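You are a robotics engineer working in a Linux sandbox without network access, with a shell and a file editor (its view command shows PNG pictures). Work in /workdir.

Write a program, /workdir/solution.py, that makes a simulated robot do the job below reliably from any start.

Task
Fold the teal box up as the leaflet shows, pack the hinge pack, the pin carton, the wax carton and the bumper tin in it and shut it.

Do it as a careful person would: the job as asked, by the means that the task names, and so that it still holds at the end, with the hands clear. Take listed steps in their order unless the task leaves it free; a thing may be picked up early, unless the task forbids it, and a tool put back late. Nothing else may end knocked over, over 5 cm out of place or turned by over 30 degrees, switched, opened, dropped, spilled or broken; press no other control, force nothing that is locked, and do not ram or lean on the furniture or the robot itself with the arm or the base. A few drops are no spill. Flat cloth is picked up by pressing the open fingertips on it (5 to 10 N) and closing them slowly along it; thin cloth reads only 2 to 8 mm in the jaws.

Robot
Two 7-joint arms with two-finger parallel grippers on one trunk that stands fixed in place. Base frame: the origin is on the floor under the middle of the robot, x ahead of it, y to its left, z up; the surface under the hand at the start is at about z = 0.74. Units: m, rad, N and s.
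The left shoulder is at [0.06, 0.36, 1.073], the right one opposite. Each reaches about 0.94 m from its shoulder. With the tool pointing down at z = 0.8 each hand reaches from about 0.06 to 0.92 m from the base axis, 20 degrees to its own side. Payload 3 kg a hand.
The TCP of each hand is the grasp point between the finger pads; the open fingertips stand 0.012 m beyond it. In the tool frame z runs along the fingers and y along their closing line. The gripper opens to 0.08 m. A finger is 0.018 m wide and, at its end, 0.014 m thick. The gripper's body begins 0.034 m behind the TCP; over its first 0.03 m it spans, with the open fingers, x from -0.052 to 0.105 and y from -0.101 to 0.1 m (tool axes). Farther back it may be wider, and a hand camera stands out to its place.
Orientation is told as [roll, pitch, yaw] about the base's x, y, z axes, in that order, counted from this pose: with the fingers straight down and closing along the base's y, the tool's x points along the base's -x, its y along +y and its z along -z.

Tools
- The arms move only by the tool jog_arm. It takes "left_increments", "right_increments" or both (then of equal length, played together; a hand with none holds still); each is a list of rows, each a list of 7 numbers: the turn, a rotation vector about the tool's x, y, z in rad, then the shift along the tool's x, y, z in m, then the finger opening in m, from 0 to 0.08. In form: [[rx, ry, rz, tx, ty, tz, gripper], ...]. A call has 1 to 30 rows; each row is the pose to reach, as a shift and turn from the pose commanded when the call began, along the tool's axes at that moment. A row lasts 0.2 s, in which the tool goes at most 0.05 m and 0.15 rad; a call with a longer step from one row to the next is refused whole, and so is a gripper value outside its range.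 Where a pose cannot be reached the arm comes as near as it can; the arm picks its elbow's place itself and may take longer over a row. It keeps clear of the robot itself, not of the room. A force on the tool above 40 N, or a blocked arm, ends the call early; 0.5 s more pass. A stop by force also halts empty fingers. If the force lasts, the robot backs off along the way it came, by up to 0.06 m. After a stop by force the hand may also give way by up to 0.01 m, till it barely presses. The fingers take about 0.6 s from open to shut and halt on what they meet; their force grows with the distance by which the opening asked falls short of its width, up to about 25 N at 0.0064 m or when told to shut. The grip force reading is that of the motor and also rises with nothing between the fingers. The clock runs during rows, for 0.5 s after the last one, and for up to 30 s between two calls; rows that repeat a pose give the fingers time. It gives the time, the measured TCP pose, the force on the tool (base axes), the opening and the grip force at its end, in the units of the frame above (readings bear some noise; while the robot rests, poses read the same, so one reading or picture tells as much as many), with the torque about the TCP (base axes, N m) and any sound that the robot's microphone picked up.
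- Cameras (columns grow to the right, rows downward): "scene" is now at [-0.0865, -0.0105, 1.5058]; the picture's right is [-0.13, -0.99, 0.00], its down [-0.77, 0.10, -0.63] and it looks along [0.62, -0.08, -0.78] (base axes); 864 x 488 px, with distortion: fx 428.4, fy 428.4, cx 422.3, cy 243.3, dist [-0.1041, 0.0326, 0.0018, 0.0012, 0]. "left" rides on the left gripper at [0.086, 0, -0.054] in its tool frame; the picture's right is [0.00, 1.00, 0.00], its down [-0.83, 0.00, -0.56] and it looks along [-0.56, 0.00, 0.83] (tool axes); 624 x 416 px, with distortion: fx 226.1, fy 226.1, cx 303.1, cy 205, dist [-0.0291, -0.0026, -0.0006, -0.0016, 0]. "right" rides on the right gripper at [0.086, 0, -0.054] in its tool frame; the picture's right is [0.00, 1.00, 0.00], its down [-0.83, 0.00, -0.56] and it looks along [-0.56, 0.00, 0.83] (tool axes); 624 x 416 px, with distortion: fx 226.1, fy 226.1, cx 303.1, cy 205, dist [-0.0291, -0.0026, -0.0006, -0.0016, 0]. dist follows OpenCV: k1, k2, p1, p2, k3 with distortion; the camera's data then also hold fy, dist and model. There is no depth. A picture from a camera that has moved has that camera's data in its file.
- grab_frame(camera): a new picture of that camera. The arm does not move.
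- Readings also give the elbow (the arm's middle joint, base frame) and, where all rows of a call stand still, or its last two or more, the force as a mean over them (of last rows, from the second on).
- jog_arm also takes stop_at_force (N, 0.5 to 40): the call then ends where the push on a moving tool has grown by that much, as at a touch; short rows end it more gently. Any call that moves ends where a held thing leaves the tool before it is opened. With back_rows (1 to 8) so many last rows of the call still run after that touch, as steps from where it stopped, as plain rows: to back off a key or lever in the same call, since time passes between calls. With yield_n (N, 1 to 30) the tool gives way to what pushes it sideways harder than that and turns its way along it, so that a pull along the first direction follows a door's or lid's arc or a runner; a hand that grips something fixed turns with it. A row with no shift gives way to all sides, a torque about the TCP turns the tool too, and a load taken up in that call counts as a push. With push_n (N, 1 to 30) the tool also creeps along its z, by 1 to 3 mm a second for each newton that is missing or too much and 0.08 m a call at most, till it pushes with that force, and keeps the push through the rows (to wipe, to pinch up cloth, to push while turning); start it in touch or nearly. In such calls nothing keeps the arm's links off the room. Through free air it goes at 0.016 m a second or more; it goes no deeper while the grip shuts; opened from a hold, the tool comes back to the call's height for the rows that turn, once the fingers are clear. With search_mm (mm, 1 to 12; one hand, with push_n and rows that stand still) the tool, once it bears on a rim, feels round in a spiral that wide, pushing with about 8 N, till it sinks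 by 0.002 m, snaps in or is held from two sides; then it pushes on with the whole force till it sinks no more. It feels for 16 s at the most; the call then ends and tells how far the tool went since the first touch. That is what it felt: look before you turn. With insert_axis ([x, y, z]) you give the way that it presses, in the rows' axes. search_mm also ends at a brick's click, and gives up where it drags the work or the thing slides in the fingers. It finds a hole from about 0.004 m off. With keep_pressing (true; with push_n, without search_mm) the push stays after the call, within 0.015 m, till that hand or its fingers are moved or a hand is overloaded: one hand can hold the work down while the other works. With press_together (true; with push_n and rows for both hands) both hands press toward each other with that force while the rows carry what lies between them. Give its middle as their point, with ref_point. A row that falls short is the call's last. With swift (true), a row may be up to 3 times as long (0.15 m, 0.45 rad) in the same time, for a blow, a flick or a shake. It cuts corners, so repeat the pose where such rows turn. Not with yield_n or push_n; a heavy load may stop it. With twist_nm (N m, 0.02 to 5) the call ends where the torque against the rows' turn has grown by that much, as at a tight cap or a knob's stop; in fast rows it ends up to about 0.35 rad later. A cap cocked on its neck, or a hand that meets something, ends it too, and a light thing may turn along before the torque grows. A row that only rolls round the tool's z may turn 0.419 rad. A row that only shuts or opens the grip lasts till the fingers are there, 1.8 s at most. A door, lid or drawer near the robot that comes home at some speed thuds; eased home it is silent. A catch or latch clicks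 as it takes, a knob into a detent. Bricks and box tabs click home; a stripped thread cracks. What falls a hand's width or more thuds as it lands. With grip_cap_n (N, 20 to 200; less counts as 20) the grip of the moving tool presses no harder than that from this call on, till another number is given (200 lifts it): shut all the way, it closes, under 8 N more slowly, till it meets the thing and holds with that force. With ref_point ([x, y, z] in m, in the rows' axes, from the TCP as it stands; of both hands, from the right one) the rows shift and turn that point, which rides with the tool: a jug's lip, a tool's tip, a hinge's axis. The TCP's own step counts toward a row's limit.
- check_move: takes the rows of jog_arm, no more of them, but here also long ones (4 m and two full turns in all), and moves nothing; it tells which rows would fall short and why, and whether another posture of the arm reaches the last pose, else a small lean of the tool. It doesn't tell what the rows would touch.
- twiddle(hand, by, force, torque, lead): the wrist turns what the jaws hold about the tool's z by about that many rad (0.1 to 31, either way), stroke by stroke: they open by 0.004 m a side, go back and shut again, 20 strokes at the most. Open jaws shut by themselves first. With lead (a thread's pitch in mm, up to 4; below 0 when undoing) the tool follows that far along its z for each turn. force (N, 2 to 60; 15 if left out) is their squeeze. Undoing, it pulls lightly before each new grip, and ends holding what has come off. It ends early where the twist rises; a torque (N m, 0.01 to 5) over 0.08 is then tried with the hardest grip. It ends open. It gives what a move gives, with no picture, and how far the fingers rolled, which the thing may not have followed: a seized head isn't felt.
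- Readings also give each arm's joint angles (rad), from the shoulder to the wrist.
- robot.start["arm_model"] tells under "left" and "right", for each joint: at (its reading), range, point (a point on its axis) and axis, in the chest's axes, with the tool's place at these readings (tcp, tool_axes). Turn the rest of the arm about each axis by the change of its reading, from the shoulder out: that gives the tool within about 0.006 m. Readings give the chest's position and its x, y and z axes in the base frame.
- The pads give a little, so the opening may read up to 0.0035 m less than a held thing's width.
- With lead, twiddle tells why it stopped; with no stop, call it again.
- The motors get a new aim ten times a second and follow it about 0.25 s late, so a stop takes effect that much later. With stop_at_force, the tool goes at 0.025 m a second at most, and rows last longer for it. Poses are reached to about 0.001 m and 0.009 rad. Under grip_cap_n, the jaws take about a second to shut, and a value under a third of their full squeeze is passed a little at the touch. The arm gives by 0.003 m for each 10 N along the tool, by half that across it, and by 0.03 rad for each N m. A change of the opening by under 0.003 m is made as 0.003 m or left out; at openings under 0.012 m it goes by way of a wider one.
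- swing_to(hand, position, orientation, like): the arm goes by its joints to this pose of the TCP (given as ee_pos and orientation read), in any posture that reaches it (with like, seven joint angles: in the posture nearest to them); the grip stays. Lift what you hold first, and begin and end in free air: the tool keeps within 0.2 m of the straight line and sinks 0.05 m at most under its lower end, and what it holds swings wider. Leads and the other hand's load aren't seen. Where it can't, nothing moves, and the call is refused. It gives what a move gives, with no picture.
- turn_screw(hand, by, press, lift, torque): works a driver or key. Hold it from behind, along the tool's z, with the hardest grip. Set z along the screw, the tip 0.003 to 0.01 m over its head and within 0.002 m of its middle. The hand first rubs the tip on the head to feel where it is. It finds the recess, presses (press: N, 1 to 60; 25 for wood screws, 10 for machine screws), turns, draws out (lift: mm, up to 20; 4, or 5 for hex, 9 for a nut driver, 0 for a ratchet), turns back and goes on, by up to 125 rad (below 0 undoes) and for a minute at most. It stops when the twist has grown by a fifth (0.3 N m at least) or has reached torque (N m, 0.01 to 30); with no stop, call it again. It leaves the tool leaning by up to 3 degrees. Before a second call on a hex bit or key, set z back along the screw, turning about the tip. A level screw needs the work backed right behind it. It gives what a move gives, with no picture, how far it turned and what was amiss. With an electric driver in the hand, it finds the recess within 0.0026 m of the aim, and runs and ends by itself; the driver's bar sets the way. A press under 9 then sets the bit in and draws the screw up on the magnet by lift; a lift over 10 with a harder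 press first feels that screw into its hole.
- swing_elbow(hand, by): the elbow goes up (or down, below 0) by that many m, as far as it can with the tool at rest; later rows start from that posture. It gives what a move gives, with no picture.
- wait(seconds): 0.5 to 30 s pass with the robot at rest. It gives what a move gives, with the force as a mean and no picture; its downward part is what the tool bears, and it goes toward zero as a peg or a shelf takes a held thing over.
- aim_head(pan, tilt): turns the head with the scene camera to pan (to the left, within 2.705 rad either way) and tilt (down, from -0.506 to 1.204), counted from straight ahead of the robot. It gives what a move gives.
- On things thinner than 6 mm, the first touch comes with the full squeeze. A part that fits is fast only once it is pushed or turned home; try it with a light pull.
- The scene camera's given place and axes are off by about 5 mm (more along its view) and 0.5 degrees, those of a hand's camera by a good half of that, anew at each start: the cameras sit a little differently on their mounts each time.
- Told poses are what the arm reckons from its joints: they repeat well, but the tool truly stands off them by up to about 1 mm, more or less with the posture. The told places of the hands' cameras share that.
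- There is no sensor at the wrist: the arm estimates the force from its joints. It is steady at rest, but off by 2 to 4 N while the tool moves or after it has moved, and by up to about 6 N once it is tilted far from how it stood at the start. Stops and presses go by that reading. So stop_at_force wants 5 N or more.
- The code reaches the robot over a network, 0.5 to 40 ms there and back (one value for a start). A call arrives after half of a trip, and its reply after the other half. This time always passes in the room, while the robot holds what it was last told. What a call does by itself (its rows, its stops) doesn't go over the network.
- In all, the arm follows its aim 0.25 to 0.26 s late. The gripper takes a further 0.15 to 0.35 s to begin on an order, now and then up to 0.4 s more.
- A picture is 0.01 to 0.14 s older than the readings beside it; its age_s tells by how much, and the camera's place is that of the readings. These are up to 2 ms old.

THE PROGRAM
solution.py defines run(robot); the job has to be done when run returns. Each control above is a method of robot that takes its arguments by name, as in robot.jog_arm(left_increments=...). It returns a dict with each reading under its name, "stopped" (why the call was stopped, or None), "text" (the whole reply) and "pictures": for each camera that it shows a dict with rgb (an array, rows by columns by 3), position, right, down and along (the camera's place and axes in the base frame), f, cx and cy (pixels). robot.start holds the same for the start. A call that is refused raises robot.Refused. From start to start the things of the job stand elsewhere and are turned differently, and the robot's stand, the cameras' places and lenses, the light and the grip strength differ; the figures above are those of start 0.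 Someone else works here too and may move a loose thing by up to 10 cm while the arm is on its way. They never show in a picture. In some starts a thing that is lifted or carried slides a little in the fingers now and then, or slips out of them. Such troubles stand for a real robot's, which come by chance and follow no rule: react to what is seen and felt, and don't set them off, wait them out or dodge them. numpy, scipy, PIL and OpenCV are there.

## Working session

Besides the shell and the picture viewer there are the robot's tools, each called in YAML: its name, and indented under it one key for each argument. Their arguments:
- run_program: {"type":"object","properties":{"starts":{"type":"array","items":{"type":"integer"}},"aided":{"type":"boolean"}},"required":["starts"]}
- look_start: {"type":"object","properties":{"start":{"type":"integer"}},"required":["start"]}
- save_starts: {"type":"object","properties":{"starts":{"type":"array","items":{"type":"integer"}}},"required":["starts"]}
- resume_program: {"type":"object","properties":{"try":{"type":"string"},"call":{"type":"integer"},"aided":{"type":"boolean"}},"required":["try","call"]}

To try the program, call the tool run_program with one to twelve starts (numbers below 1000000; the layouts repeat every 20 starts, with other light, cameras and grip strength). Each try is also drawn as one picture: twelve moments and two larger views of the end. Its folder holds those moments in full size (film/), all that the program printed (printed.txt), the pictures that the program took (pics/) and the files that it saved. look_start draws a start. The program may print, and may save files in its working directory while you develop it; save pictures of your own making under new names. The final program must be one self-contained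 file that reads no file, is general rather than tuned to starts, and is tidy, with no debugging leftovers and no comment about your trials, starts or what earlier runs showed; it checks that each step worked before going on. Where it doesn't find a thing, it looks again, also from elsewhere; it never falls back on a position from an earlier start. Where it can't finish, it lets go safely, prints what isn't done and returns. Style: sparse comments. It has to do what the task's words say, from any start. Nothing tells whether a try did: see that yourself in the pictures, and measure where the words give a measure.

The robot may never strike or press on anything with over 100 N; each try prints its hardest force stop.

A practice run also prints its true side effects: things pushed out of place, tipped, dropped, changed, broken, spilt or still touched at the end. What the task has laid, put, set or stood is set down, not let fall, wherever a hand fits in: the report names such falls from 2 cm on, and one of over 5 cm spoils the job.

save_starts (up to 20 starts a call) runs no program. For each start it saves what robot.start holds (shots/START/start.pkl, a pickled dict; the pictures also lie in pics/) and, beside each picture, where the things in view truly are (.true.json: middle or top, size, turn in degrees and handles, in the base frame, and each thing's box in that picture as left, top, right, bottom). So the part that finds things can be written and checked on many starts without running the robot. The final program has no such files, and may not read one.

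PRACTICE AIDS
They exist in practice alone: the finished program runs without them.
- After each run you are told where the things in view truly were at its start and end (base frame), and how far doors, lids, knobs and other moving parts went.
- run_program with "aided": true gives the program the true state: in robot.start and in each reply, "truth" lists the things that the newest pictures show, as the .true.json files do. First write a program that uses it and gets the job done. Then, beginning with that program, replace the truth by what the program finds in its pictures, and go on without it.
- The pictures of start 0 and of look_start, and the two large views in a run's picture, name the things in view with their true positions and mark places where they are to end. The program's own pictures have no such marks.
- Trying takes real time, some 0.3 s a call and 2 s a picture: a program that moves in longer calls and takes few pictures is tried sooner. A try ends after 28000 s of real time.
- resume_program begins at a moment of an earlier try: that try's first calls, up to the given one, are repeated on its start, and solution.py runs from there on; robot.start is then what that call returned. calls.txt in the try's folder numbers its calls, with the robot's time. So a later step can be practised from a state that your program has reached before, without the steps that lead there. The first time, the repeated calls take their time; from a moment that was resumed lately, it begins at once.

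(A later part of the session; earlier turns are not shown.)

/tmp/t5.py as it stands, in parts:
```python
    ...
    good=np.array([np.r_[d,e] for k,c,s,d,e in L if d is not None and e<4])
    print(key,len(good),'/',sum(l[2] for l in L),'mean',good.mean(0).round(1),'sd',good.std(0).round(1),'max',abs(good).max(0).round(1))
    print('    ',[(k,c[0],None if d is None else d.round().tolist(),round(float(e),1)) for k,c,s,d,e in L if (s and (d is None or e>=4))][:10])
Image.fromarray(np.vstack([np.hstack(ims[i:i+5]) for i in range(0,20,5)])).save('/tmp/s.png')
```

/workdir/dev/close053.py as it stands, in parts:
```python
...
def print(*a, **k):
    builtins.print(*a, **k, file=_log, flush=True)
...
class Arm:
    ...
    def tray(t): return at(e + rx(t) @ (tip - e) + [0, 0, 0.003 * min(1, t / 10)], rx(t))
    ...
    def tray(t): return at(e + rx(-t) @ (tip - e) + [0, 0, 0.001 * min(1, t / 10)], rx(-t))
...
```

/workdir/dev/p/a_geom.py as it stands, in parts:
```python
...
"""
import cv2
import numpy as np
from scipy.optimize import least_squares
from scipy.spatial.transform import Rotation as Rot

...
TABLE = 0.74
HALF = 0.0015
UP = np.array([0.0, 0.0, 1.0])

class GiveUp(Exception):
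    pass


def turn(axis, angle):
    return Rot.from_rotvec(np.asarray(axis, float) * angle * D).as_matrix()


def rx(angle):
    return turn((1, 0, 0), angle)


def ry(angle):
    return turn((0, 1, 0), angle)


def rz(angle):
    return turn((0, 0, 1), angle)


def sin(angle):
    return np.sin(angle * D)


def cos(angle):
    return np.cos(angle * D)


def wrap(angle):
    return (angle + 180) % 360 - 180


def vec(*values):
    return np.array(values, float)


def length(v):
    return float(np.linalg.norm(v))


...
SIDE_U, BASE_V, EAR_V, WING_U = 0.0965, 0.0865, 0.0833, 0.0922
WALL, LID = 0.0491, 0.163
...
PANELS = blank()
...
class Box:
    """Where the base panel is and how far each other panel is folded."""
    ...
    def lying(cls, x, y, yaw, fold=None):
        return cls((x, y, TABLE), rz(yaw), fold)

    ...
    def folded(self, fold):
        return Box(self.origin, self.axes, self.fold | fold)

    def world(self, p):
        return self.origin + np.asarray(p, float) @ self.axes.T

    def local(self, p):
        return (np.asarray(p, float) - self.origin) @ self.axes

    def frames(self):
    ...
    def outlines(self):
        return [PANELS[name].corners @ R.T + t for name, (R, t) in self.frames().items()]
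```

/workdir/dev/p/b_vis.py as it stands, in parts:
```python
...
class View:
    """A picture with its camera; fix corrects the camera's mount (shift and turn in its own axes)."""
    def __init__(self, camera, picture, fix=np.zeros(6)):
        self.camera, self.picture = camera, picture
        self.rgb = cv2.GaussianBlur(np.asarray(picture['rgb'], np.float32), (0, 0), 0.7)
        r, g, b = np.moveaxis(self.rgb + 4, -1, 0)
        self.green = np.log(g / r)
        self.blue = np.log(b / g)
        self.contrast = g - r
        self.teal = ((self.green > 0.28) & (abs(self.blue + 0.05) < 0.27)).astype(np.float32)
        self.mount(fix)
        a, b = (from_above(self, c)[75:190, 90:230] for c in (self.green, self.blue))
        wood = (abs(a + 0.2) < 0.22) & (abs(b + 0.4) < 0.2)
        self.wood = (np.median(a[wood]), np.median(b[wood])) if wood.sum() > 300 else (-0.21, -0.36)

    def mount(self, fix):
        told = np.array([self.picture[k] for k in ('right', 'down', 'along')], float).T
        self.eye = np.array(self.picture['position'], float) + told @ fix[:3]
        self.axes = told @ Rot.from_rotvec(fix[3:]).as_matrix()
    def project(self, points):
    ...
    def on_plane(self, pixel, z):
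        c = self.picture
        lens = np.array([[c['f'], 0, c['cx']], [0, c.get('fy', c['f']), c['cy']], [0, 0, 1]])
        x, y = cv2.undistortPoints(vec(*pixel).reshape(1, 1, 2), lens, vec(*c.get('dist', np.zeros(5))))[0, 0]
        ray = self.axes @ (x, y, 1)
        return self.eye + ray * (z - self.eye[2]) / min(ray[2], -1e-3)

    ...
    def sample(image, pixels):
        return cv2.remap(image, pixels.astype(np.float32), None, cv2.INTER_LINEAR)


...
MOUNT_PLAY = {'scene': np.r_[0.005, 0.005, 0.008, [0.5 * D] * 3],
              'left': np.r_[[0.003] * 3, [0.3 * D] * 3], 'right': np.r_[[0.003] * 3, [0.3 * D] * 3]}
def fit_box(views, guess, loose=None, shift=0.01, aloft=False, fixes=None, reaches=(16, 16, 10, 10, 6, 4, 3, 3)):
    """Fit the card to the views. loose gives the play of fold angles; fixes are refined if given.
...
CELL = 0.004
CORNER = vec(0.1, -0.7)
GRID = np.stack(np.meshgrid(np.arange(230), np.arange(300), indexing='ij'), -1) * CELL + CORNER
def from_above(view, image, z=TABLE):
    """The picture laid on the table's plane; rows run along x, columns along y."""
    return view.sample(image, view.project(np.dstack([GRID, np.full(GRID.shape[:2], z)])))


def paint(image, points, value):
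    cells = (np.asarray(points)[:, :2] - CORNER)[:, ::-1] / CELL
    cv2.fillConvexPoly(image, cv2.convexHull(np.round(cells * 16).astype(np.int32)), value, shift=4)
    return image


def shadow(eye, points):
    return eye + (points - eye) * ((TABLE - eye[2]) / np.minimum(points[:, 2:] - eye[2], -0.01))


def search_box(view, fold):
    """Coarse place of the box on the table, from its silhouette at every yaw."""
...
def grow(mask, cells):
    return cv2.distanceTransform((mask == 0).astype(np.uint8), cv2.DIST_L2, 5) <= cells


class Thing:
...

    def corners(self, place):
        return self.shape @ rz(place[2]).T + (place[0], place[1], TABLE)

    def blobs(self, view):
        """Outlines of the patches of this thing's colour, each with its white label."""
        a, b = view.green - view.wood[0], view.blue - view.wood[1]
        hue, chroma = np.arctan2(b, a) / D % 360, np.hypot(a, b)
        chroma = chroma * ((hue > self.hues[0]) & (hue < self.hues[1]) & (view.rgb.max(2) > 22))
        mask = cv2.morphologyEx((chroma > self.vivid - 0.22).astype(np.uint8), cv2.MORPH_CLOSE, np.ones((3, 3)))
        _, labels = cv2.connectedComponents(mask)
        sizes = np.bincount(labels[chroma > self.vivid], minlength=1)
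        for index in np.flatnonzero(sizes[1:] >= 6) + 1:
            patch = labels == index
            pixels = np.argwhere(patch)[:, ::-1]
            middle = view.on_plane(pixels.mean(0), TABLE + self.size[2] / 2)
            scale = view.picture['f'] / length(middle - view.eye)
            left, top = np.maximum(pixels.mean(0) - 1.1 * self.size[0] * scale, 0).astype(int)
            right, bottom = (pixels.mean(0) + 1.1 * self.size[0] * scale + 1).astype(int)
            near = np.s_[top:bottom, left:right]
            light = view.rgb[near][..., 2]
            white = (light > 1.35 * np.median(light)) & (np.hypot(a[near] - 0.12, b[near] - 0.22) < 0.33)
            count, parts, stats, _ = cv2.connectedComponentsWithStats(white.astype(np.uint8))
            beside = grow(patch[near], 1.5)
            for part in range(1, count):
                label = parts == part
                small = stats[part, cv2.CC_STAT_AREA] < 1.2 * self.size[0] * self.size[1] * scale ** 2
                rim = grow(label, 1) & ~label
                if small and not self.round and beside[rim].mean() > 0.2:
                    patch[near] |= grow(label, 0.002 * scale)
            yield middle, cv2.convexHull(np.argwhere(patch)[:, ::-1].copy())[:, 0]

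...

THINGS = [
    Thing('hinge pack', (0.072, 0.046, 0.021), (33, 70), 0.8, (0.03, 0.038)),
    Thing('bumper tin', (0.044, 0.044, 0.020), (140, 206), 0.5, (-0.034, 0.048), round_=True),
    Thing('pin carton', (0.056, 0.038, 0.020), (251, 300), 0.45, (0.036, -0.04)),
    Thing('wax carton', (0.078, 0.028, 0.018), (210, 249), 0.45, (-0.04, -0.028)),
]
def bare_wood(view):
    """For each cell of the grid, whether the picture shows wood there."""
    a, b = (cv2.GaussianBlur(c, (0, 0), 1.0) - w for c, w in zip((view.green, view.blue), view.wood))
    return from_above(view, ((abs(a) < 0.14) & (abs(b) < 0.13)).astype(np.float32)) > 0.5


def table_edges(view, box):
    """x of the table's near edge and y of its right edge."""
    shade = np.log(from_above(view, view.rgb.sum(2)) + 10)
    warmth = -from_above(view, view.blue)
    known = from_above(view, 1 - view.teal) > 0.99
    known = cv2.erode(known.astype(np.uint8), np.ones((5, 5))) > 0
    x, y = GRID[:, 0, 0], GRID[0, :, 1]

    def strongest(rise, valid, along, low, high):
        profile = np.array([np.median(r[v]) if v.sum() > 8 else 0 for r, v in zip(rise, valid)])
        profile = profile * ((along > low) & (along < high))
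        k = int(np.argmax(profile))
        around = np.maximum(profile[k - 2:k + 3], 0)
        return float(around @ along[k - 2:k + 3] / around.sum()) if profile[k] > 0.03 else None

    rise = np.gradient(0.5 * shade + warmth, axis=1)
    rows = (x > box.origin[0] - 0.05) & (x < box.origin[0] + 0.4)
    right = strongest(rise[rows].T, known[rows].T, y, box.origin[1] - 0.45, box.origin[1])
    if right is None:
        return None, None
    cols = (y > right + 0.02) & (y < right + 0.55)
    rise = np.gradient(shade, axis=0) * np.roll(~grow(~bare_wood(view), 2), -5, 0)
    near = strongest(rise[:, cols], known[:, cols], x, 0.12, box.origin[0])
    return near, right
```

View /tmp/s.png

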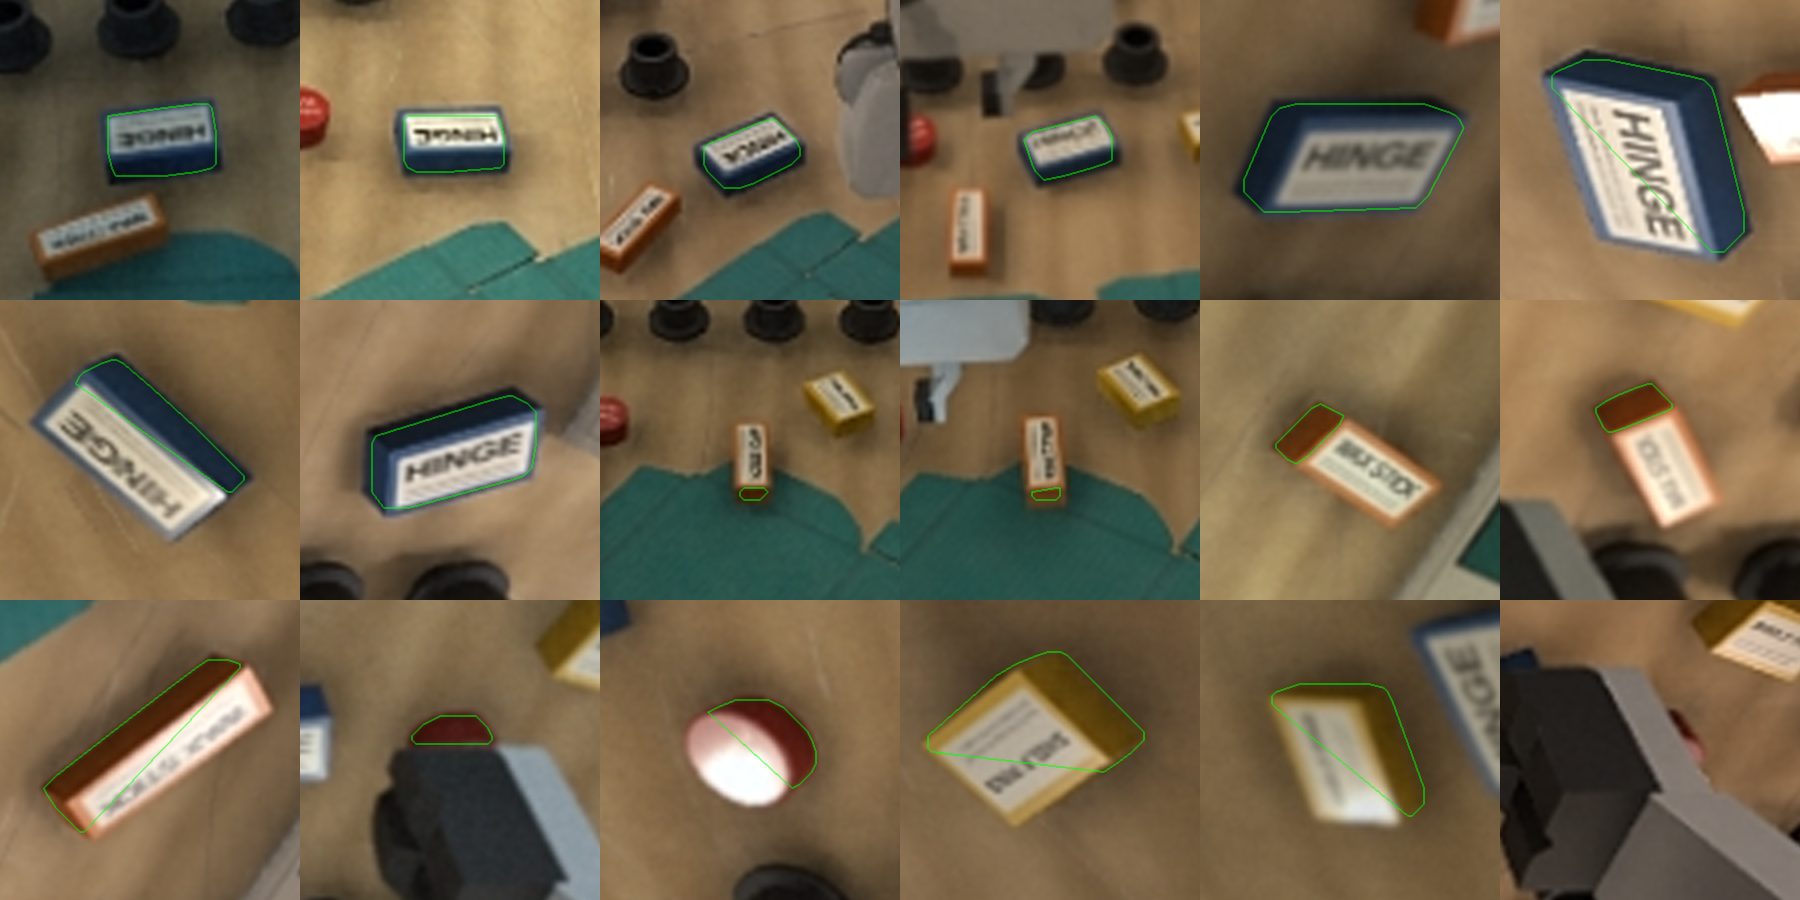

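```bash
cd /workdir; python - <<'E'
s=open('dev/p/b_vis.py').read()
a=s.index("    def blobs(self"); b=s.index("THINGS = [")
s=s[:a]+'''    def colour(self, view):
        return view.chroma * ((view.hue > self.hues[0]) & (view.hue < self.hues[1]))

    def find(self, view, wanted):
        """Best (x, y, yaw) among the places that wanted() accepts, and how well it fits (1 is perfect)."""
        count, _, stats, middles = cv2.connectedComponentsWithStats((self.colour(view) > self.vivid).astype(np.uint8))
        best = (None, 0.0)
        for index in 1 + np.argsort(-stats[1:, cv2.CC_STAT_AREA]):
            seed = view.on_plane(middles[index], TABLE + self.size[2] / 2)
            tried = best[0] is not None and length(seed[:2] - best[0][:2]) < self.size[0] / 2
            if stats[index, cv2.CC_STAT_AREA] >= 4 and wanted(seed) and not tried:
                best = max(best, self.match(view, seed), key=lambda found: found[1])
        return best

    def match(self, view, seed):
        radius = int(1.25 * self.size[0] * view.picture['f'] / ((seed - view.eye) @ view.axes[:, 2])) + 10
        corner = np.round(view.project(seed)).astype(int) - radius
        window = corner + np.stack(np.meshgrid(*[np.arange(2 * radius)] * 2), -1)
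        light, chroma, teal = (view.sample(c, window) for c in (view.rgb[..., 2].copy(), view.chroma, view.teal))
        own = view.sample(self.colour(view), window)
        ground = (light > 0) & ((chroma < 0.15) | (teal > 0.5))
        bright = np.clip((light / np.median(light[ground] if ground.any() else light + 1) - 1.2) / 0.3, 0, 1)
        evidence = np.where(chroma < 0.5, np.maximum(np.clip((chroma - 0.2) / 0.08, -1, 0.3), 2 * bright - 1), -1)
        evidence = np.where(teal > 0.5, -1, evidence)
        evidence = np.maximum(evidence, np.clip((own - self.vivid + 0.25) / 0.1, -1, 1.5)) * (light > 0)
        evidence = cv2.GaussianBlur(evidence.astype(np.float32), (0, 0), 1.0)

        def slide(place):
            outline = view.project(self.corners(place)) - corner
            start = np.floor(outline.min(0)) - 1
            width, height = np.minimum(np.ceil(outline.max(0) - start) + 2, 2 * radius - 3).astype(int)
            fine = np.zeros((4 * height, 4 * width), np.float32)
            cv2.fillConvexPoly(fine, cv2.convexHull(np.round((outline - start) * 64 + 24).astype(np.int32)), 1, shift=4)
            shape = cv2.resize(fine, (width, height), interpolation=cv2.INTER_AREA)
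            scores = cv2.matchTemplate(evidence, shape, cv2.TM_CCORR) / max(shape.sum(), 1)
            rows, cols = np.indices(scores.shape)
            row, col = np.unravel_index(np.argmax(scores), scores.shape)
            top = np.maximum(scores - scores.max() + 0.05, 0) * (np.hypot(rows - row, cols - col) < 4)
            shift = vec((top * cols).sum(), (top * rows).sum()) / top.sum() - start
            middle = vec(*place[:2], TABLE + self.size[2] / 2)
            return vec(*view.on_plane(view.project(middle) + shift, middle[2])[:2], place[2]), float(scores.max())

        place = vec(*seed[:2], 0)
        for turns in ([0], [0]) if self.round else (range(0, 180, 15), range(-15, 16, 5), range(-4, 5, 2)):
            place, score = max((slide(place + (0, 0, a)) for a in turns), key=lambda found: found[1])
        return place, score


'''+s[b:]
s=s.replace("""(-0.21, -0.36)

""","""(-0.21, -0.36)
        a, b = self.green - wood[0], self.blue - wood[1]
        self.hue, self.chroma = np.arctan2(b, a) / D % 360, np.hypot(a, b)

""").replace("""        wood = (abs(a + 0.2) < 0.22) & (abs(b + 0.4) < 0.2)
        self.wood = (np.median(a[wood]), np.median(b[wood])) if wood.sum() > 300""","""        brown = (abs(a + 0.2) < 0.22) & (abs(b + 0.4) < 0.2)
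        wood = (np.median(a[brown]), np.median(b[brown])) if brown.sum() > 300""")
a=s.index("    a, b = (cv2.GaussianBlur(c, (0, 0), 1.0) - w"); b=s.index("def table_edges")
s=s[:a]+"    return from_above(view, (cv2.medianBlur(view.chroma, 3) < 0.15).astype(np.float32)) > 0.5\n\n\n"+s[b:]
s=s.replace("""        k = int(np.argmax(profile))
""","""        k = int(np.flatnonzero(profile >= 0.5 * profile.max())[-1])
        k += int(np.argmax(profile[k - 3:k + 1])) - 3
""")
s=s.replace("from scipy.optimize import least_squares\n","")
open('dev/p/b_vis.py','w').write(s)
s=open('/tmp/t5.py').read()
s=s.replace("e*1000","e").replace("e<4]","e>0.45]").replace("e>=4","e<=0.45 or abs(d).max()>9").replace("round(float(e),1)","round(float(e),2)").replace("'max',abs","'minq',good[:,3].min().round(2),'max',abs")
open('/tmp/t5.py','w').write(s)
E
sed -i '/least_squares/d' dev/p/a_geom.py; python /tmp/t5.py
```

```text
0 [ 0.21 -0.34] | 1 [ 0.254 -0.336] | 2 [ 0.26 -0.34] | 3 [ 0.362 -0.339]
4 [ 0.208 -0.437] | 5 [ 0.212 -0.388] | 6 [ 0.309 -0.389] | 7 [ 0.308 -0.384]
8 [ 0.259 -0.34 ] | 9 [ 0.21  -0.438] | 10 [ 0.209 -0.443] | 11 [ 0.262 -0.341]
12 [ 0.21 -0.44] | 13 [ 0.209 -0.439] | 14 [ 0.31  -0.337] | 15 [ 0.259 -0.492]
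16 [ 0.258 -0.341] | 17 [ 0.257 -0.443] | 18 [ 0.262 -0.339] | 19 [ 0.261 -0.339]
20 [ 0.212 -0.339] | 21 [ 0.259 -0.34 ] | 22 [ 0.263 -0.34 ] | 23 [ 0.355 -0.337]
24 [ 0.211 -0.442] | 25 [ 0.21  -0.388] | 26 [ 0.308 -0.389] | 27 [ 0.309 -0.388]
28 [ 0.259 -0.338] | 29 [ 0.211 -0.437] | 30 [ 0.21  -0.441] | 31 [ 0.264 -0.341]
32 [ 0.211 -0.437] | 33 [ 0.217 -0.441] | 34 [ 0.309 -0.339] | 35 [ 0.259 -0.492]
36 [ 0.261 -0.336] | 37 [ 0.259 -0.444] | 38 [ 0.266 -0.34 ] | 39 [ 0.262 -0.336]
21.91127300262451
('hinge pack', True) 40 / 40 mean [ 3.7 -2.8  1.6  0.8] sd [16.2 15.6 12.7  0.1] minq 0.61 max [103.4  99.8  76.    1. ]
     [(6, 's', [-0.0, -0.0, 10.0], 0.71), (17, 's', [-1.0, -3.0, -10.0], 0.78), (23, 's', [103.0, -100.0, 76.0], 1.0)]
('bumper tin', True) 40 / 40 mean [ 1.  -0.7  0.   1.1] sd [2.1 1.9 0.  0.1] minq 0.64 max [7.3 3.8 0.  1.3]
     []
('pin carton', True) 40 / 40 mean [ 0.3 -0.6 -1.6  0.9] sd [15.   3.7  7.3  0.1] minq 0.6 max [92.5 20.3 45.   1. ]
     [(30, 's', [93.0, -20.0, -45.0], 0.98)]
('wax carton', True) 36 / 40 mean [ 6.9  4.5 -0.1  0.7] sd [34.3 21.4 23.8  0.1] minq 0.45 max [135.6  95.8  86.    1. ]
     [(6, 's', [-0.0, -1.0, -1.0], 0.1), (12, 's', [-3.0, -2.0, 2.0], 0.45), (14, 's', [98.0, -26.0, -79.0], 0.99), (15, 's', [118.0, 53.0, 61.0], 1.0), (23, 's', [-40.0, 96.0, -53.0], 0.92), (26, 's', [136.0, 67.0, 86.0], 0.91), (34, 's', [-3.0, -1.0, 7.0], 0.41), (35, 's', [-5.0, -2.0, -3.0], 0.39)]
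('hinge pack', False) 78 / 79 mean [ 0.6 -0.6 -0.5  0.9] sd [2.6 2.6 2.7 0.1] minq 0.63 max [10.   6.9  8.   1. ]
     [(14, 'r', [47.0, 74.0, -9.0], 0.33), (22, 'r', [10.0, 4.0, -4.0], 0.63)]
('bumper tin', False) 78 / 79 mean [0.9 0.1 0.  1.2] sd [6.4 7.6 0.  0.2] minq 0.65 max [54.2 63.8  0.   1.3]
     [(14, 'r', None, 0.0), (23, 'r', [54.0, 64.0, 0.0], 0.65)]
('pin carton', False) 79 / 79 mean [-0.8 -0.7 -0.1  1. ] sd [2.3 2.2 2.2 0.1] minq 0.83 max [5.6 4.7 7.  1.1]
     []
('wax carton', False) 79 / 79 mean [ 8.9  3.3 -2.1  0.8] sd [65.5 50.5 15.2  0.1] minq 0.56 max [407.9 300.   89.    1. ]
     [(3, 'l', [-42.0, 92.0, -60.0], 0.89), (20, 'r', [393.0, 38.0, 55.0], 1.0), (23, 'l', [-62.0, 96.0, -61.0], 0.98), (23, 'r', [129.0, 164.0, -11.0], 1.0), (30, 'l', [408.0, -300.0, -89.0], 1.0), (36, 'r', [-45.0, 257.0, 9.0], 0.56)]
```

```bash
cd /workdir; python - <<'E'
s=open('dev/p/b_vis.py').read()
s=s.replace("""            if stats[index, cv2.CC_STAT_AREA] >= 4 and wanted(seed) and not tried:
                best = max(best, self.match(view, seed), key=lambda found: found[1])
""","""            area = stats[index, cv2.CC_STAT_AREA] * (length(seed - view.eye) / view.picture['f']) ** 2
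            if stats[index, cv2.CC_STAT_AREA] >= 4 and 2e-5 < area < 0.008 and wanted(seed) and not tried:
                place, score = self.match(view, seed)
                score = (score + 0.5) / 1.5 * min(1, area / 1.5e-4) ** 0.5
                if score > best[1]:
                    best = (place, score)
""")
s=s.replace("""            rows, cols = np.indices(scores.shape)
""","""            rows, cols = np.indices(scores.shape)
            covers = self.sample_shape(shape, radius - cols, radius - rows)
            scores = np.where(covers, scores, -2)
""").replace("covers = self.sample_shape(shape, radius - cols, radius - rows)\n            scores = np.where(covers, scores, -2)","scores[view.sample(shape, radius - np.dstack([cols, rows])) == 0] = -2")
open('dev/p/b_vis.py','w').write(s)
E
python /tmp/t5.py | tail -16
```

```text
('hinge pack', True) 40 / 40 mean [ 1.  -0.3 -0.4  0.8] sd [2.6 1.9 4.3 0.1] minq 0.48 max [ 7.   4.5 10.   0.9]
     [(6, 's', [-0.0, -0.0, 10.0], 0.81), (17, 's', [-1.0, -3.0, -10.0], 0.85)]
('bumper tin', True) 40 / 40 mean [ 1.  -0.7  0.   1.1] sd [2.1 1.9 0.  0.1] minq 0.76 max [7.3 3.8 0.  1.2]
     []
('pin carton', True) 40 / 40 mean [-2.  -0.2 -0.5  0.9] sd [2.4 2.1 2.3 0.1] minq 0.73 max [5.7 4.2 6.  1. ]
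     []
('wax carton', True) 38 / 40 mean [-2.2 -0.9 -0.5  0.8] sd [2.8 2.1 2.4 0.1] minq 0.59 max [6.3 5.2 7.  0.9]
     [(6, 's', [-0.0, -1.0, -1.0], 0.37), (26, 's', [1.0, 1.0, -1.0], 0.31)]
('hinge pack', False) 79 / 79 mean [ 0.5 -0.5 -0.3  0.9] sd [2.6 2.9 3.6 0.1] minq 0.54 max [10.  10.9 21.   1. ]
     [(14, 'r', [-4.0, 11.0, 21.0], 0.54), (22, 'r', [10.0, 4.0, -4.0], 0.76)]
('bumper tin', False) 78 / 79 mean [ 0.2 -0.6  0.   1.1] sd [2.2 2.2 0.  0.1] minq 0.73 max [7.4 6.  0.  1.2]
     [(14, 'r', None, 0.0)]
('pin carton', False) 79 / 79 mean [-0.8 -0.7 -0.1  1. ] sd [2.3 2.2 2.2 0. ] minq 0.88 max [5.6 4.7 7.  1.1]
     []
('wax carton', False) 79 / 79 mean [-1.  -1.1 -0.1  0.9] sd [2.3 2.3 1.7 0.1] minq 0.71 max [7.4 5.7 4.  1. ]
     []
```

```bash
cd /workdir; for r in 035 036 037; do echo "=== $r"; d=$(ls -d runs/${r}_*); awk '/^def run/{f=1} f' $d/solution.py | grep -v "g.T\[\|g = Rig\|g.B = "; head -3 $d/calls.txt | cut -c1-100; done; grep -v '^    ' runs/034*/log.txt | cut -c1-150;  cut -c1-190 runs/038*/log.txt | head -14; sed -n '130,182p' runs/038*/calls.txt | cut -c1-60 | tr '\n' ';'
```

```text
=== 035
def run(robot):
    u = 0.03
    def F(v, z, lean, gap=0.04):
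        return at((u, v, z), rx(lean), gap, off=(0, gap / 2, 0.012))
    g.move(right=[F(-0.056, 0.042, 30)], step=0.004); g.show('a'); angles(g, 'right', FW)
    g.move(left=[(None, None, 0.04)], hold=2)
    p, R = g.cmd['left']
    g.move(left=[(p + [0, 0.02, 0.08], None, None), at((0.05, 0.3, 0.2), L)]); angles(g, 'right', FW)
    for w in [(-0.054, 0.038, 20), (-0.052, 0.033, 10), (-0.051, 0.028, 0)]:
        g.move(right=[F(*w)], step=0.004, turn=0.06); g.show('fork'); angles(g, 'right', FW)
    for gap, z in ((0.032, 0.025), (0.024, 0.022), (0.016, 0.018), (0.012, 0.015)):
        g.move(right=[at((u, -0.0885 + gap / 2, z), rx(0), gap)], step=0.003, hold=2); g.show('close'); angles(g, 'right', FW)
    g.move(right=[at((u, -0.083, 0.015), I, 0)], hold=2); g.show('shut'); angles(g, 'right', FW)
    g.peek()
1 1.3 s aim_head
2 3.6 s jog_arm
3 7.2 s jog_arm
=== 036
def run(robot):
    u = 0.03
    g.move(right=[(None, None, 0.04)], hold=2); g.show('open'); angles(g, 'right', FW)
    g.move(right=[at((u, -0.0885 + 0.02, 0.012), I)], step=0.004); g.show('down'); angles(g, 'right', FW)
    for gap in (0.032, 0.026, 0.02, 0.014):
        g.move(right=[at((u, -0.0885 + gap / 2, 0.012), I, gap)], step=0.003, hold=2); g.show('close'); angles(g, 'right', FW)
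        g.cmd['right'] = g.pose('right')
    g.move(right=[(None, None, 0)], hold=2); g.show('shut'); angles(g, 'right', FW)
    g.peek()
1 1.3 s aim_head
2 3.6 s jog_arm
3 7.2 s jog_arm
=== 037
def run(robot):
    u = 0.03
    g.show('start')
    for z in (0.022, 0.016, 0.012):
        g.move(right=[at((u, -0.0885 + 0.02, z), I)], step=0.004); g.show('down'); angles(g, 'right', FW)
    for gap in (0.032, 0.026, 0.02, 0.014):
        g.move(right=[at((u, -0.0885 + gap / 2, 0.012), I, gap)], step=0.003, hold=2); g.show('close'); angles(g, 'right', FW)
    g.move(right=[(None, None, 0)], hold=2); g.show('shut'); angles(g, 'right', FW)
    g.peek()
1 1.3 s aim_head
2 3.6 s jog_arm
3 7.2 s jog_arm
   truth [([0.475, -0.204, 0.742], 0.0, 0)] {'right front ear': 79.9, 'left front ear': 79.9, 'right side': 80.1, 'left side': 81.0}
hold t=251.7 | l p=[97.2 54.7 28.4] e=[1.  0.6 3.1] r=0.3 F=[1.1, -0.6, 6.4] g=0.0029/36.9 
wall t=257.3 | r p=[  28.6 -120.2   71.5] e=[-1.4  0.3  0.5] r=0.4 F=[0.3, -3.3, -1.7] g=0.0396/0.1 
b25 t=258.5 | r p=[  29.2 -107.7   72.4] e=[-0.8 -1.   0.5] r=0.3 F=[-0.8, -5.8, -0.6] g=0.0394/0.1 
b45 t=259.6 | r p=[ 29.  -98.8  69.6] e=[-1.  -1.8  1.4] r=0.1 F=[-0.6, -7.5, 0.4] g=0.0393/0.2 
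b60 t=260.6 | r p=[ 29.  -92.8  65.3] e=[-1.  -1.3  2. ] r=0.3 F=[-0.5, -7.6, 2.7] g=0.0394/0.1 
wiggle t=263.2 | r p=[ 29.8 -85.8  62.3] e=[-0.2 -2.5  1.9] r=0.2 F=[-1.2, -7.7, 4.3] g=0.0394/0.0 
wiggle t=266.0 | r p=[ 29.5 -82.4  58.4] e=[-0.5 -2.1  2. ] r=0.1 F=[0.6, -7.0, 6.1] g=0.0396/0.0 
wiggle t=268.8 | r p=[ 30.  -80.4  54.2] e=[ 0.  -1.1  1.8] r=0.0 F=[-1.5, -5.1, 4.4] g=0.0398/0.2 
wiggle t=271.8 | r p=[ 29.9 -79.4  49.8] e=[-0.1 -0.1  1.4] r=0.0 F=[0.8, -4.4, 2.8] g=0.0399/0.4 
wiggle t=274.8 | r p=[ 29.8 -79.7  46.3] e=[-0.2 -0.4  1.9] r=0.1 F=[0.8, -4.1, 3.9] g=0.0399/0.2 
start t=293.9 | r p=[ 30.4 -83.2  23.3] e=[0. 0. 0.] r=0.0 F=[0.2, -1.7, 6.2] g=0.0092/37.0 ['taken']
ajar t=295.7 | r p=[ 30.2 -83.2  23.3] e=[-0.2  0.   0. ] r=0.0 F=[1.1, -0.3, -0.1] g=0.0122/0.0 
       [0.474, -0.205, 0.742] 0.0 0 {'front wall': 89.6, 'wall top': 77.2, 'inner wall': 101.7, 'left side': 88.6, 'right side': 88.6}
   truth [([0.474, -0.205, 0.742], 0.0, 0)] {'front wall': 89.6, 'inner wall': 101.7, 'wall top': 77.3, 'right side': 88.6, 'left side': 88.6, 'right back ear': 79.2, 'left back ear': 79.2}
down t=296.7 | r p=[ 30.3 -82.8  18.7] e=[-0.1  0.4 -1.3] r=0.1 F=[0.7, 0.1, 2.5] g=0.0122/0.2 
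       [0.474, -0.205, 0.742] 0.0 0 {'front wall': 89.5, 'wall top': 79.8, 'inner wall': 99.3, 'left side': 88.7, 'right side': 88.7}
down t=297.7 | r p=[ 30.5 -82.8  18.5] e=[0.1 0.4 1.5] r=0.4 F=[-1.6, -0.6, 9.5] g=0.0122/0.1 ['heard: click, click']
       [0.474, -0.205, 0.742] 0.0 0 {'front wall': 89.5, 'wall top': 80.5, 'inner wall': 98.5, 'left side': 88.7, 'right side': 88.7}
down t=298.7 | r p=[ 30.6 -82.6  18.2] e=[0.2 0.6 4.2] r=0.4 F=[-4.5, -0.5, 16.4] g=0.0122/0.0 
       [0.474, -0.205, 0.742] 0.0 0 {'front wall': 89.5, 'wall top': 82.7, 'inner wall': 96.4, 'left side': 88.8, 'right side': 88.8}
shut t=300.3 | r p=[ 30.9 -82.9  18.2] e=[0.5 0.3 4.2] r=0.4 F=[-3.5, -1.7, 16.1] g=0.0094/36.8 
       [0.475, -0.204, 0.742] 0.0 0 {'front wall': 89.7, 'wall top': 85.3, 'inner wall': 95.3, 'left side': 89.0, 'right side': 89.0}
ajar t=302.1 | r p=[ 30.9 -82.8  18.2] e=[0.5 0.4 4.2] r=0.4 F=[0.7, 0.0, 1.0] g=0.0123/0.0 
       [0.475, -0.204, 0.742] 0.0 0 {'front wall': 89.4, 'wall top': 85.4, 'inner wall': 93.8, 'left side': 89.0, 'right side': 89.0}
130 271.8 s grab_frame;131 274.8 s jog_arm;132 274.8 s grab_frame;133 275.8 s jog_arm;134 275.8 s grab_frame;135 278.0 s jog_arm;136 280.6 s jog_arm;137 280.6 s grab_frame;138 281.9 s jog_arm;139 281.9 s grab_frame;140 283.1 s jog_arm;141 283.1 s grab_frame;142 284.2 s jog_arm;143 284.3 s grab_frame;144 285.2 s jog_arm;145 285.3 s grab_frame;146 286.2 s jog_arm;147 286.3 s grab_frame;148 287.0 s jog_arm;149 287.1 s grab_frame;150 288.4 s jog_arm;151 288.5 s grab_frame;152 289.6 s jog_arm;153 289.7 s grab_frame;154 290.8 s jog_arm;155 290.9 s grab_frame;156 292.6 s jog_arm;157 292.6 s grab_frame;158 293.8 s jog_arm;159 293.8 s grab_frame;160 293.9 s grab_frame;161 295.7 s jog_arm;162 295.7 s grab_frame;163 295.8 s grab_frame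;164 296.7 s jog_arm;165 296.8 s grab_frame;166 297.7 s jog_arm;167 297.8 s grab_frame;168 298.7 s jog_arm;169 298.8 s grab_frame;170 300.3 s jog_arm;171 300.3 s grab_frame;172 302.1 s jog_arm;173 302.1 s grab_frame;174 303.5 s jog_arm;175 303.6 s grab_frame;176 305.1 s jog_arm;177 305.1 s grab_frame;178 306.5 s jog_arm;179 306.5 s grab_frame;180 306.6 s grab_frame;
```

```bash
cd /workdir; grep -h STOPPED runs/*/log.txt | cut -c1-170 | sed 's/[0-9.]\+/N/g' | sort | uniq -c | sort -rn | head; grep -h SHORT runs/*/log.txt | cut -c1-330 | tail -3
python - <<'E'
s=open('dev/p/b_vis.py').read()
s=s.replace("""    def corners(self, place):
        return self.shape @ rz(place[2]).T + (place[0], place[1], TABLE)""","""    def corners(self, place, floor=TABLE):
        return self.shape @ rz(place[2]).T + (place[0], place[1], floor)""")
s=s.replace("def find(self, view, wanted):","def find(self, view, wanted, floor=TABLE):").replace("view.on_plane(middles[index], TABLE + self.size[2] / 2)","view.on_plane(middles[index], floor + self.size[2] / 2)")
s=s.replace("self.match(view, seed)","self.match(view, seed, floor)").replace("def match(self, view, seed):","def match(self, view, seed, floor):")
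s=s.replace("view.project(self.corners(place)) - corner","view.project(self.corners(place, floor)) - corner").replace("middle = vec(*place[:2], TABLE + self.size[2] / 2)","middle = vec(*place[:2], seed[2])")
s=s.replace("0.8, (0.03, 0.038))","0.8, (0.034, 0.036))").replace("(-0.034, 0.048), round_","(-0.034, -0.043), round_").replace("(0.036, -0.04))","(0.036, -0.037))").replace("(-0.04, -0.028))","(-0.038, 0.029))")
s+='''

def cells(points):
    index = np.round((np.asarray(points)[..., :2] - CORNER) / CELL).astype(int)
    return tuple(np.moveaxis(np.clip(index, 0, np.array(GRID.shape[:2]) - 1), -1, 0))


def blank_map():
    return np.zeros(GRID.shape[:2], np.float32)


def box_heights(box):
    heights = blank_map()
    for name, (R, t) in box.frames().items():
        rim = PANELS[name].points
        inner = rim.mean(0) + np.linspace(0, 1, 24)[:, None, None] * (rim - rim.mean(0))
        points = inner.reshape(-1, 3) @ R.T + t
        np.maximum.at(heights, cells(points), points[:, 2] + HALF - TABLE)
    return cv2.morphologyEx(heights, cv2.MORPH_CLOSE, np.ones((3, 3)))


class Bench:
    """The table's edges and the heights of all that stands on it and is not part of the job."""

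    def __init__(self, view, box, places):
        self.near, self.right = table_edges(view, box)
        if self.near is None:
            raise Retry("the table's edges are not seen")
        ours = blank_map()
        for points in box.outlines() + [thing.corners(place) for thing, place in places.items()]:
            paint(ours, shadow(view.eye, points), 1)
        top = (GRID[..., 0] > self.near) & (GRID[..., 1] > self.right)
        other = ~grow(~top, 3) & ~bare_wood(view) & ~grow(ours, 4)
        other = cv2.morphologyEx(other.astype(np.uint8), cv2.MORPH_OPEN, np.ones((4, 4)))
        depth = cv2.distanceTransform(other, cv2.DIST_L2, 5) * CELL
        self.heights = other * np.clip(2 * (depth - CELL), 0.043, 0.27)
        self.free = ~grow(~top, 9) & ~grow(other, 3)

        x = max(0.455, self.near + 0.115)
        strip = other[abs(GRID[:, 0, 0] - x) < 0.1].mean(0) > 0.3
        self.left = min([*GRID[0, strip & (GRID[0, :, 1] > self.right + 0.4), 1], self.right + 0.65])
        # The blank is folded with its front strip over the table's edge, the tray where both hands reach it.
        self.fold_place = Box.lying(x, self.right + 0.13, 0)
        self.tray_place = Box.lying(x, max(self.right + 0.13, min(-0.21, self.left - 0.41)), 0)

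    def holds(self, point, margin=0.0):
        return self.near + margin < point[0] < 1.0 and self.right + margin < point[1] < self.left + 0.08
'''
open('dev/p/b_vis.py','w').write(s)
s=open('dev/p/a_geom.py').read()
s=s.replace('''class GiveUp(Exception):
    pass
''','''class Retry(Exception):
    """A step went wrong, and another attempt may mend it."""


class GiveUp(Exception):
    """The job can't be finished."""
''')
open('dev/p/a_geom.py','w').write(s)
E
cat > dev/p/c_arms.py <<'E'


# ---------------------------------------------------------------- moving

HANDS = ('left', 'right')
DOWN = np.diag([-1.0, 1.0, -1.0])
TIP = 0.012
FINGER = 0.014
SHOULDER = {'left': vec(0.06, 0.36), 'right': vec(0.06, -0.36)}
PARK = {'left': vec(0.42, 0.3, 1.12), 'right': vec(0.42, -0.52, 1.08)}
STRAIGHT = np.eye(3)
LEVEL = rx(90)
# The fingers close along u, and the camera points away from the other hand.
ACROSS = {'left': rz(-90), 'right': rz(90)}


def pose_at(box, point, lean, grip=None, side=0.0):
    """Tool pose that puts the fingertips' middle, or the spot side along the closing line, on a point of the box."""
    R = box.axes @ lean @ DOWN
    return box.world(point) - R @ (0, side, TIP), R, grip


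def upright(place, height, yaw, grip=None):
    return vec(place[0], place[1], TABLE + height + TIP), rz(yaw) @ DOWN, grip


def fingers(opening):
    return [(None, None, opening)]


def azimuth(hand, place):
    dx, dy = place[:2] - SHOULDER[hand]
    return np.arctan2(dy, dx) / D


def reaches(hand, place):
    return 0.28 < length(place[:2] - SHOULDER[hand]) < 0.79


def wrist_yaw(hand, place, yaw):
    """The yaw, unwrapped into the wrist's range at this place, or None."""
    middle = azimuth(hand, place) + (-45 if hand == 'left' else 45)
    return middle + wrap(yaw - middle) if abs(wrap(yaw - middle)) < 152 else None


def hand_points(opening):
    """Underside of the hand: tool x, tool y and height over the fingertips."""
    def patch(x0, x1, y0, y1, height):
        xs, ys = (np.linspace(a, b, int((b - a) / 0.006) + 2) for a, b in ((x0, x1), (y0, y1)))
        return [(x, s * y, height) for x in xs for y in ys for s in (-1, 1)]

    outer = opening / 2 + FINGER
    return np.array(patch(-0.009, 0.009, opening / 2, outer, 0) + patch(-0.012, 0.012, outer, outer + 0.008, 0.02)
                    + patch(-0.014, 0.014, outer, outer + 0.024, 0.03) + patch(-0.05, 0.05, 0, 0.101, 0.046)
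                    + patch(0.05, 0.11, 0, 0.045, 0.046) + patch(-0.07, 0.125, 0, 0.065, 0.11))


def room(heights, points, place, height, yaw):
    """Least gap between the hand's underside and what stands below it."""
    flat = points[:, :2] @ (rz(yaw) @ DOWN)[:2, :2].T + place[:2]
    return float((height + points[:, 2] - heights[cells(flat)]).min())


def widen(heights, count):
    return cv2.dilate(heights, cv2.getStructuringElement(cv2.MORPH_ELLIPSE, (2 * count + 1,) * 2))


class Arms:
    """Moves the hands through absolute poses: (position, tool axes, opening), None for unchanged."""

    def __init__(self, robot):
        self.robot, self.reply = robot, robot.start
        self.aim = {hand: self.pose(hand) for hand in HANDS}
        self.grip = {hand: self.width(hand) for hand in HANDS}
        self.parked = set()
        self.laden = False
        self.clicks = 0

    def pose(self, hand):
        turned = Rot.from_euler('xyz', self.reply[hand + '_orientation']).as_matrix()
        return vec(*self.reply[hand + '_ee_pos']), turned @ DOWN

    def width(self, hand):
        return float(self.reply[hand + '_grip_width'])

    def note(self, reply):
        self.reply = reply
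        self.clicks += sum(line.count('click') for line in reply['text'].split('\n') if line.startswith('heard'))

    def wait(self, seconds):
        self.note(self.robot.wait(seconds=seconds))

    def rows(self, paths, step, hold):
        rows = [{hand: (*self.aim[hand], self.grip[hand]) for hand in paths}]
        for i in range(max(map(len, paths.values()))):
            start, legs, count = rows[-1], {}, 1
            for hand, path in paths.items():
                goal = [old if new is None else new for old, new in zip(start[hand], path[min(i, len(path) - 1)])]
                shift, spin = goal[0] - start[hand][0], Rot.from_matrix(start[hand][1].T @ goal[1]).as_rotvec()
                legs[hand] = shift, spin, goal[2]
                count = max(count, length(shift) / step, length(spin) / (0.13 if step > 0.008 else 0.06))
            for t in np.linspace(0, 1, int(np.ceil(count - 1e-6)) + 1)[1:]:
                rows.append({hand: (start[hand][0] + t * shift,
                                    start[hand][1] @ Rot.from_rotvec(t * spin).as_matrix(), grip)
                             for hand, (shift, spin, grip) in legs.items()})
        return rows[1:] + rows[-1:] * hold

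    def move(self, paths, step=0.04, hold=0, **options):
        """Gives False if stop_at_force ended the move; raises Retry if anything else did."""
        rows = self.rows(paths, step, hold)
        self.parked -= set(paths)
        for _ in range(len(rows)):
            batch, rows = rows[:30], rows[30:]
            for hand in paths:
                p0, R0 = self.aim[hand]
                options[hand + '_increments'] = [
                    [*Rot.from_matrix(R0.T @ R).as_rotvec().tolist(), *((p - p0) @ R0).tolist(),
                     float(np.clip(grip, 0, 0.08))] for p, R, grip in (row[hand] for row in batch)]
            self.note(self.robot.jog_arm(**options))
            stopped = self.reply['stopped']
            miss = [max(length(row[h][0] - self.pose(h)[0])
                        + 0.1 * Rot.from_matrix(row[h][1].T @ self.pose(h)[1]).magnitude() for h in paths)
                    for row in batch]
            short = miss[-1] > 0.018 or 'out of reach' in self.reply['text']
            reached = int(np.argmin(miss)) if stopped else len(batch) - 1
            for hand in paths:
                self.aim[hand] = self.pose(hand) if stopped or short else batch[-1][hand][:2]
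                self.grip[hand] = batch[reached][hand][2]
            if stopped and 'left the' in stopped and not self.laden:
                rest = batch[min(reached + 1, len(batch) - 1):] + rows
                rows = self.rows({hand: [row[hand] for row in rest] for hand in paths}, 0.04, 0)
            elif stopped and 'stop_at_force' in options and 'left the' not in stopped:
                return False
            elif stopped or short:
                raise Retry(stopped or 'a hand fell short of its pose')
            if not rows:
                break
        return True

    def clamp(self, hand, thickness, play, cap=200):
        self.move({hand: fingers(0)}, hold=3 if cap == 200 else 6, grip_cap_n=cap)
        self.check_grip(hand, thickness, play)

    def check_grip(self, hand, thickness, play):
        if abs(self.width(hand) - thickness) > play:
            raise Retry(f'the {hand} jaws read {self.width(hand):.4f} m instead of {thickness:.4f} m')

    def swing(self, hand, position, yaw, grip=None):
        """To an upright pose in free air, with the elbow up and the forearm untwisted."""
        side = -1 if hand == 'left' else 1
        heading = azimuth(hand, position)
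        far = length(position[:2] - SHOULDER[hand])
        bend = [float(np.interp(far, (0.36, 0.55, 0.7), q)) for q in ((-0.45, 0.05, 0.55), (2.4, 1.95, 1.2), (1.2, 1.15, 1.4))]
        like = [side * heading * D, bend[0], 0.0, bend[1], 0.0, bend[2], side * (heading - yaw) * D]
        self.note(self.robot.swing_to(hand=hand, position=position.tolist(), orientation=[0.0, 0.0, float(wrap(yaw) * D)],
                                      like=[float(q) for q in like]))
        self.parked.discard(hand)
        stopped = self.reply['stopped']
        self.aim[hand] = self.pose(hand) if stopped else (position, rz(yaw) @ DOWN)
        if stopped:
            raise Retry(stopped)
        if grip is not None and abs(grip - self.grip[hand]) > 0.001:
            self.move({hand: fingers(grip)}, hold=1)

    def rise(self, hand, z):
        position = self.aim[hand][0]
        if position[2] < z - 0.02:
            outward = position[:2] - SHOULDER[hand]
            first = vec(*position[:2], max(position[2], min(z, TABLE + 0.22)))
            self.move({hand: [(first, None, None),
                              (vec(*(SHOULDER[hand] + outward * min(1, 0.68 / length(outward))), z), None, None)]})

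    def park(self, *hands):
        for hand in hands:
            if hand not in self.parked:
                self.rise(hand, PARK[hand][2])
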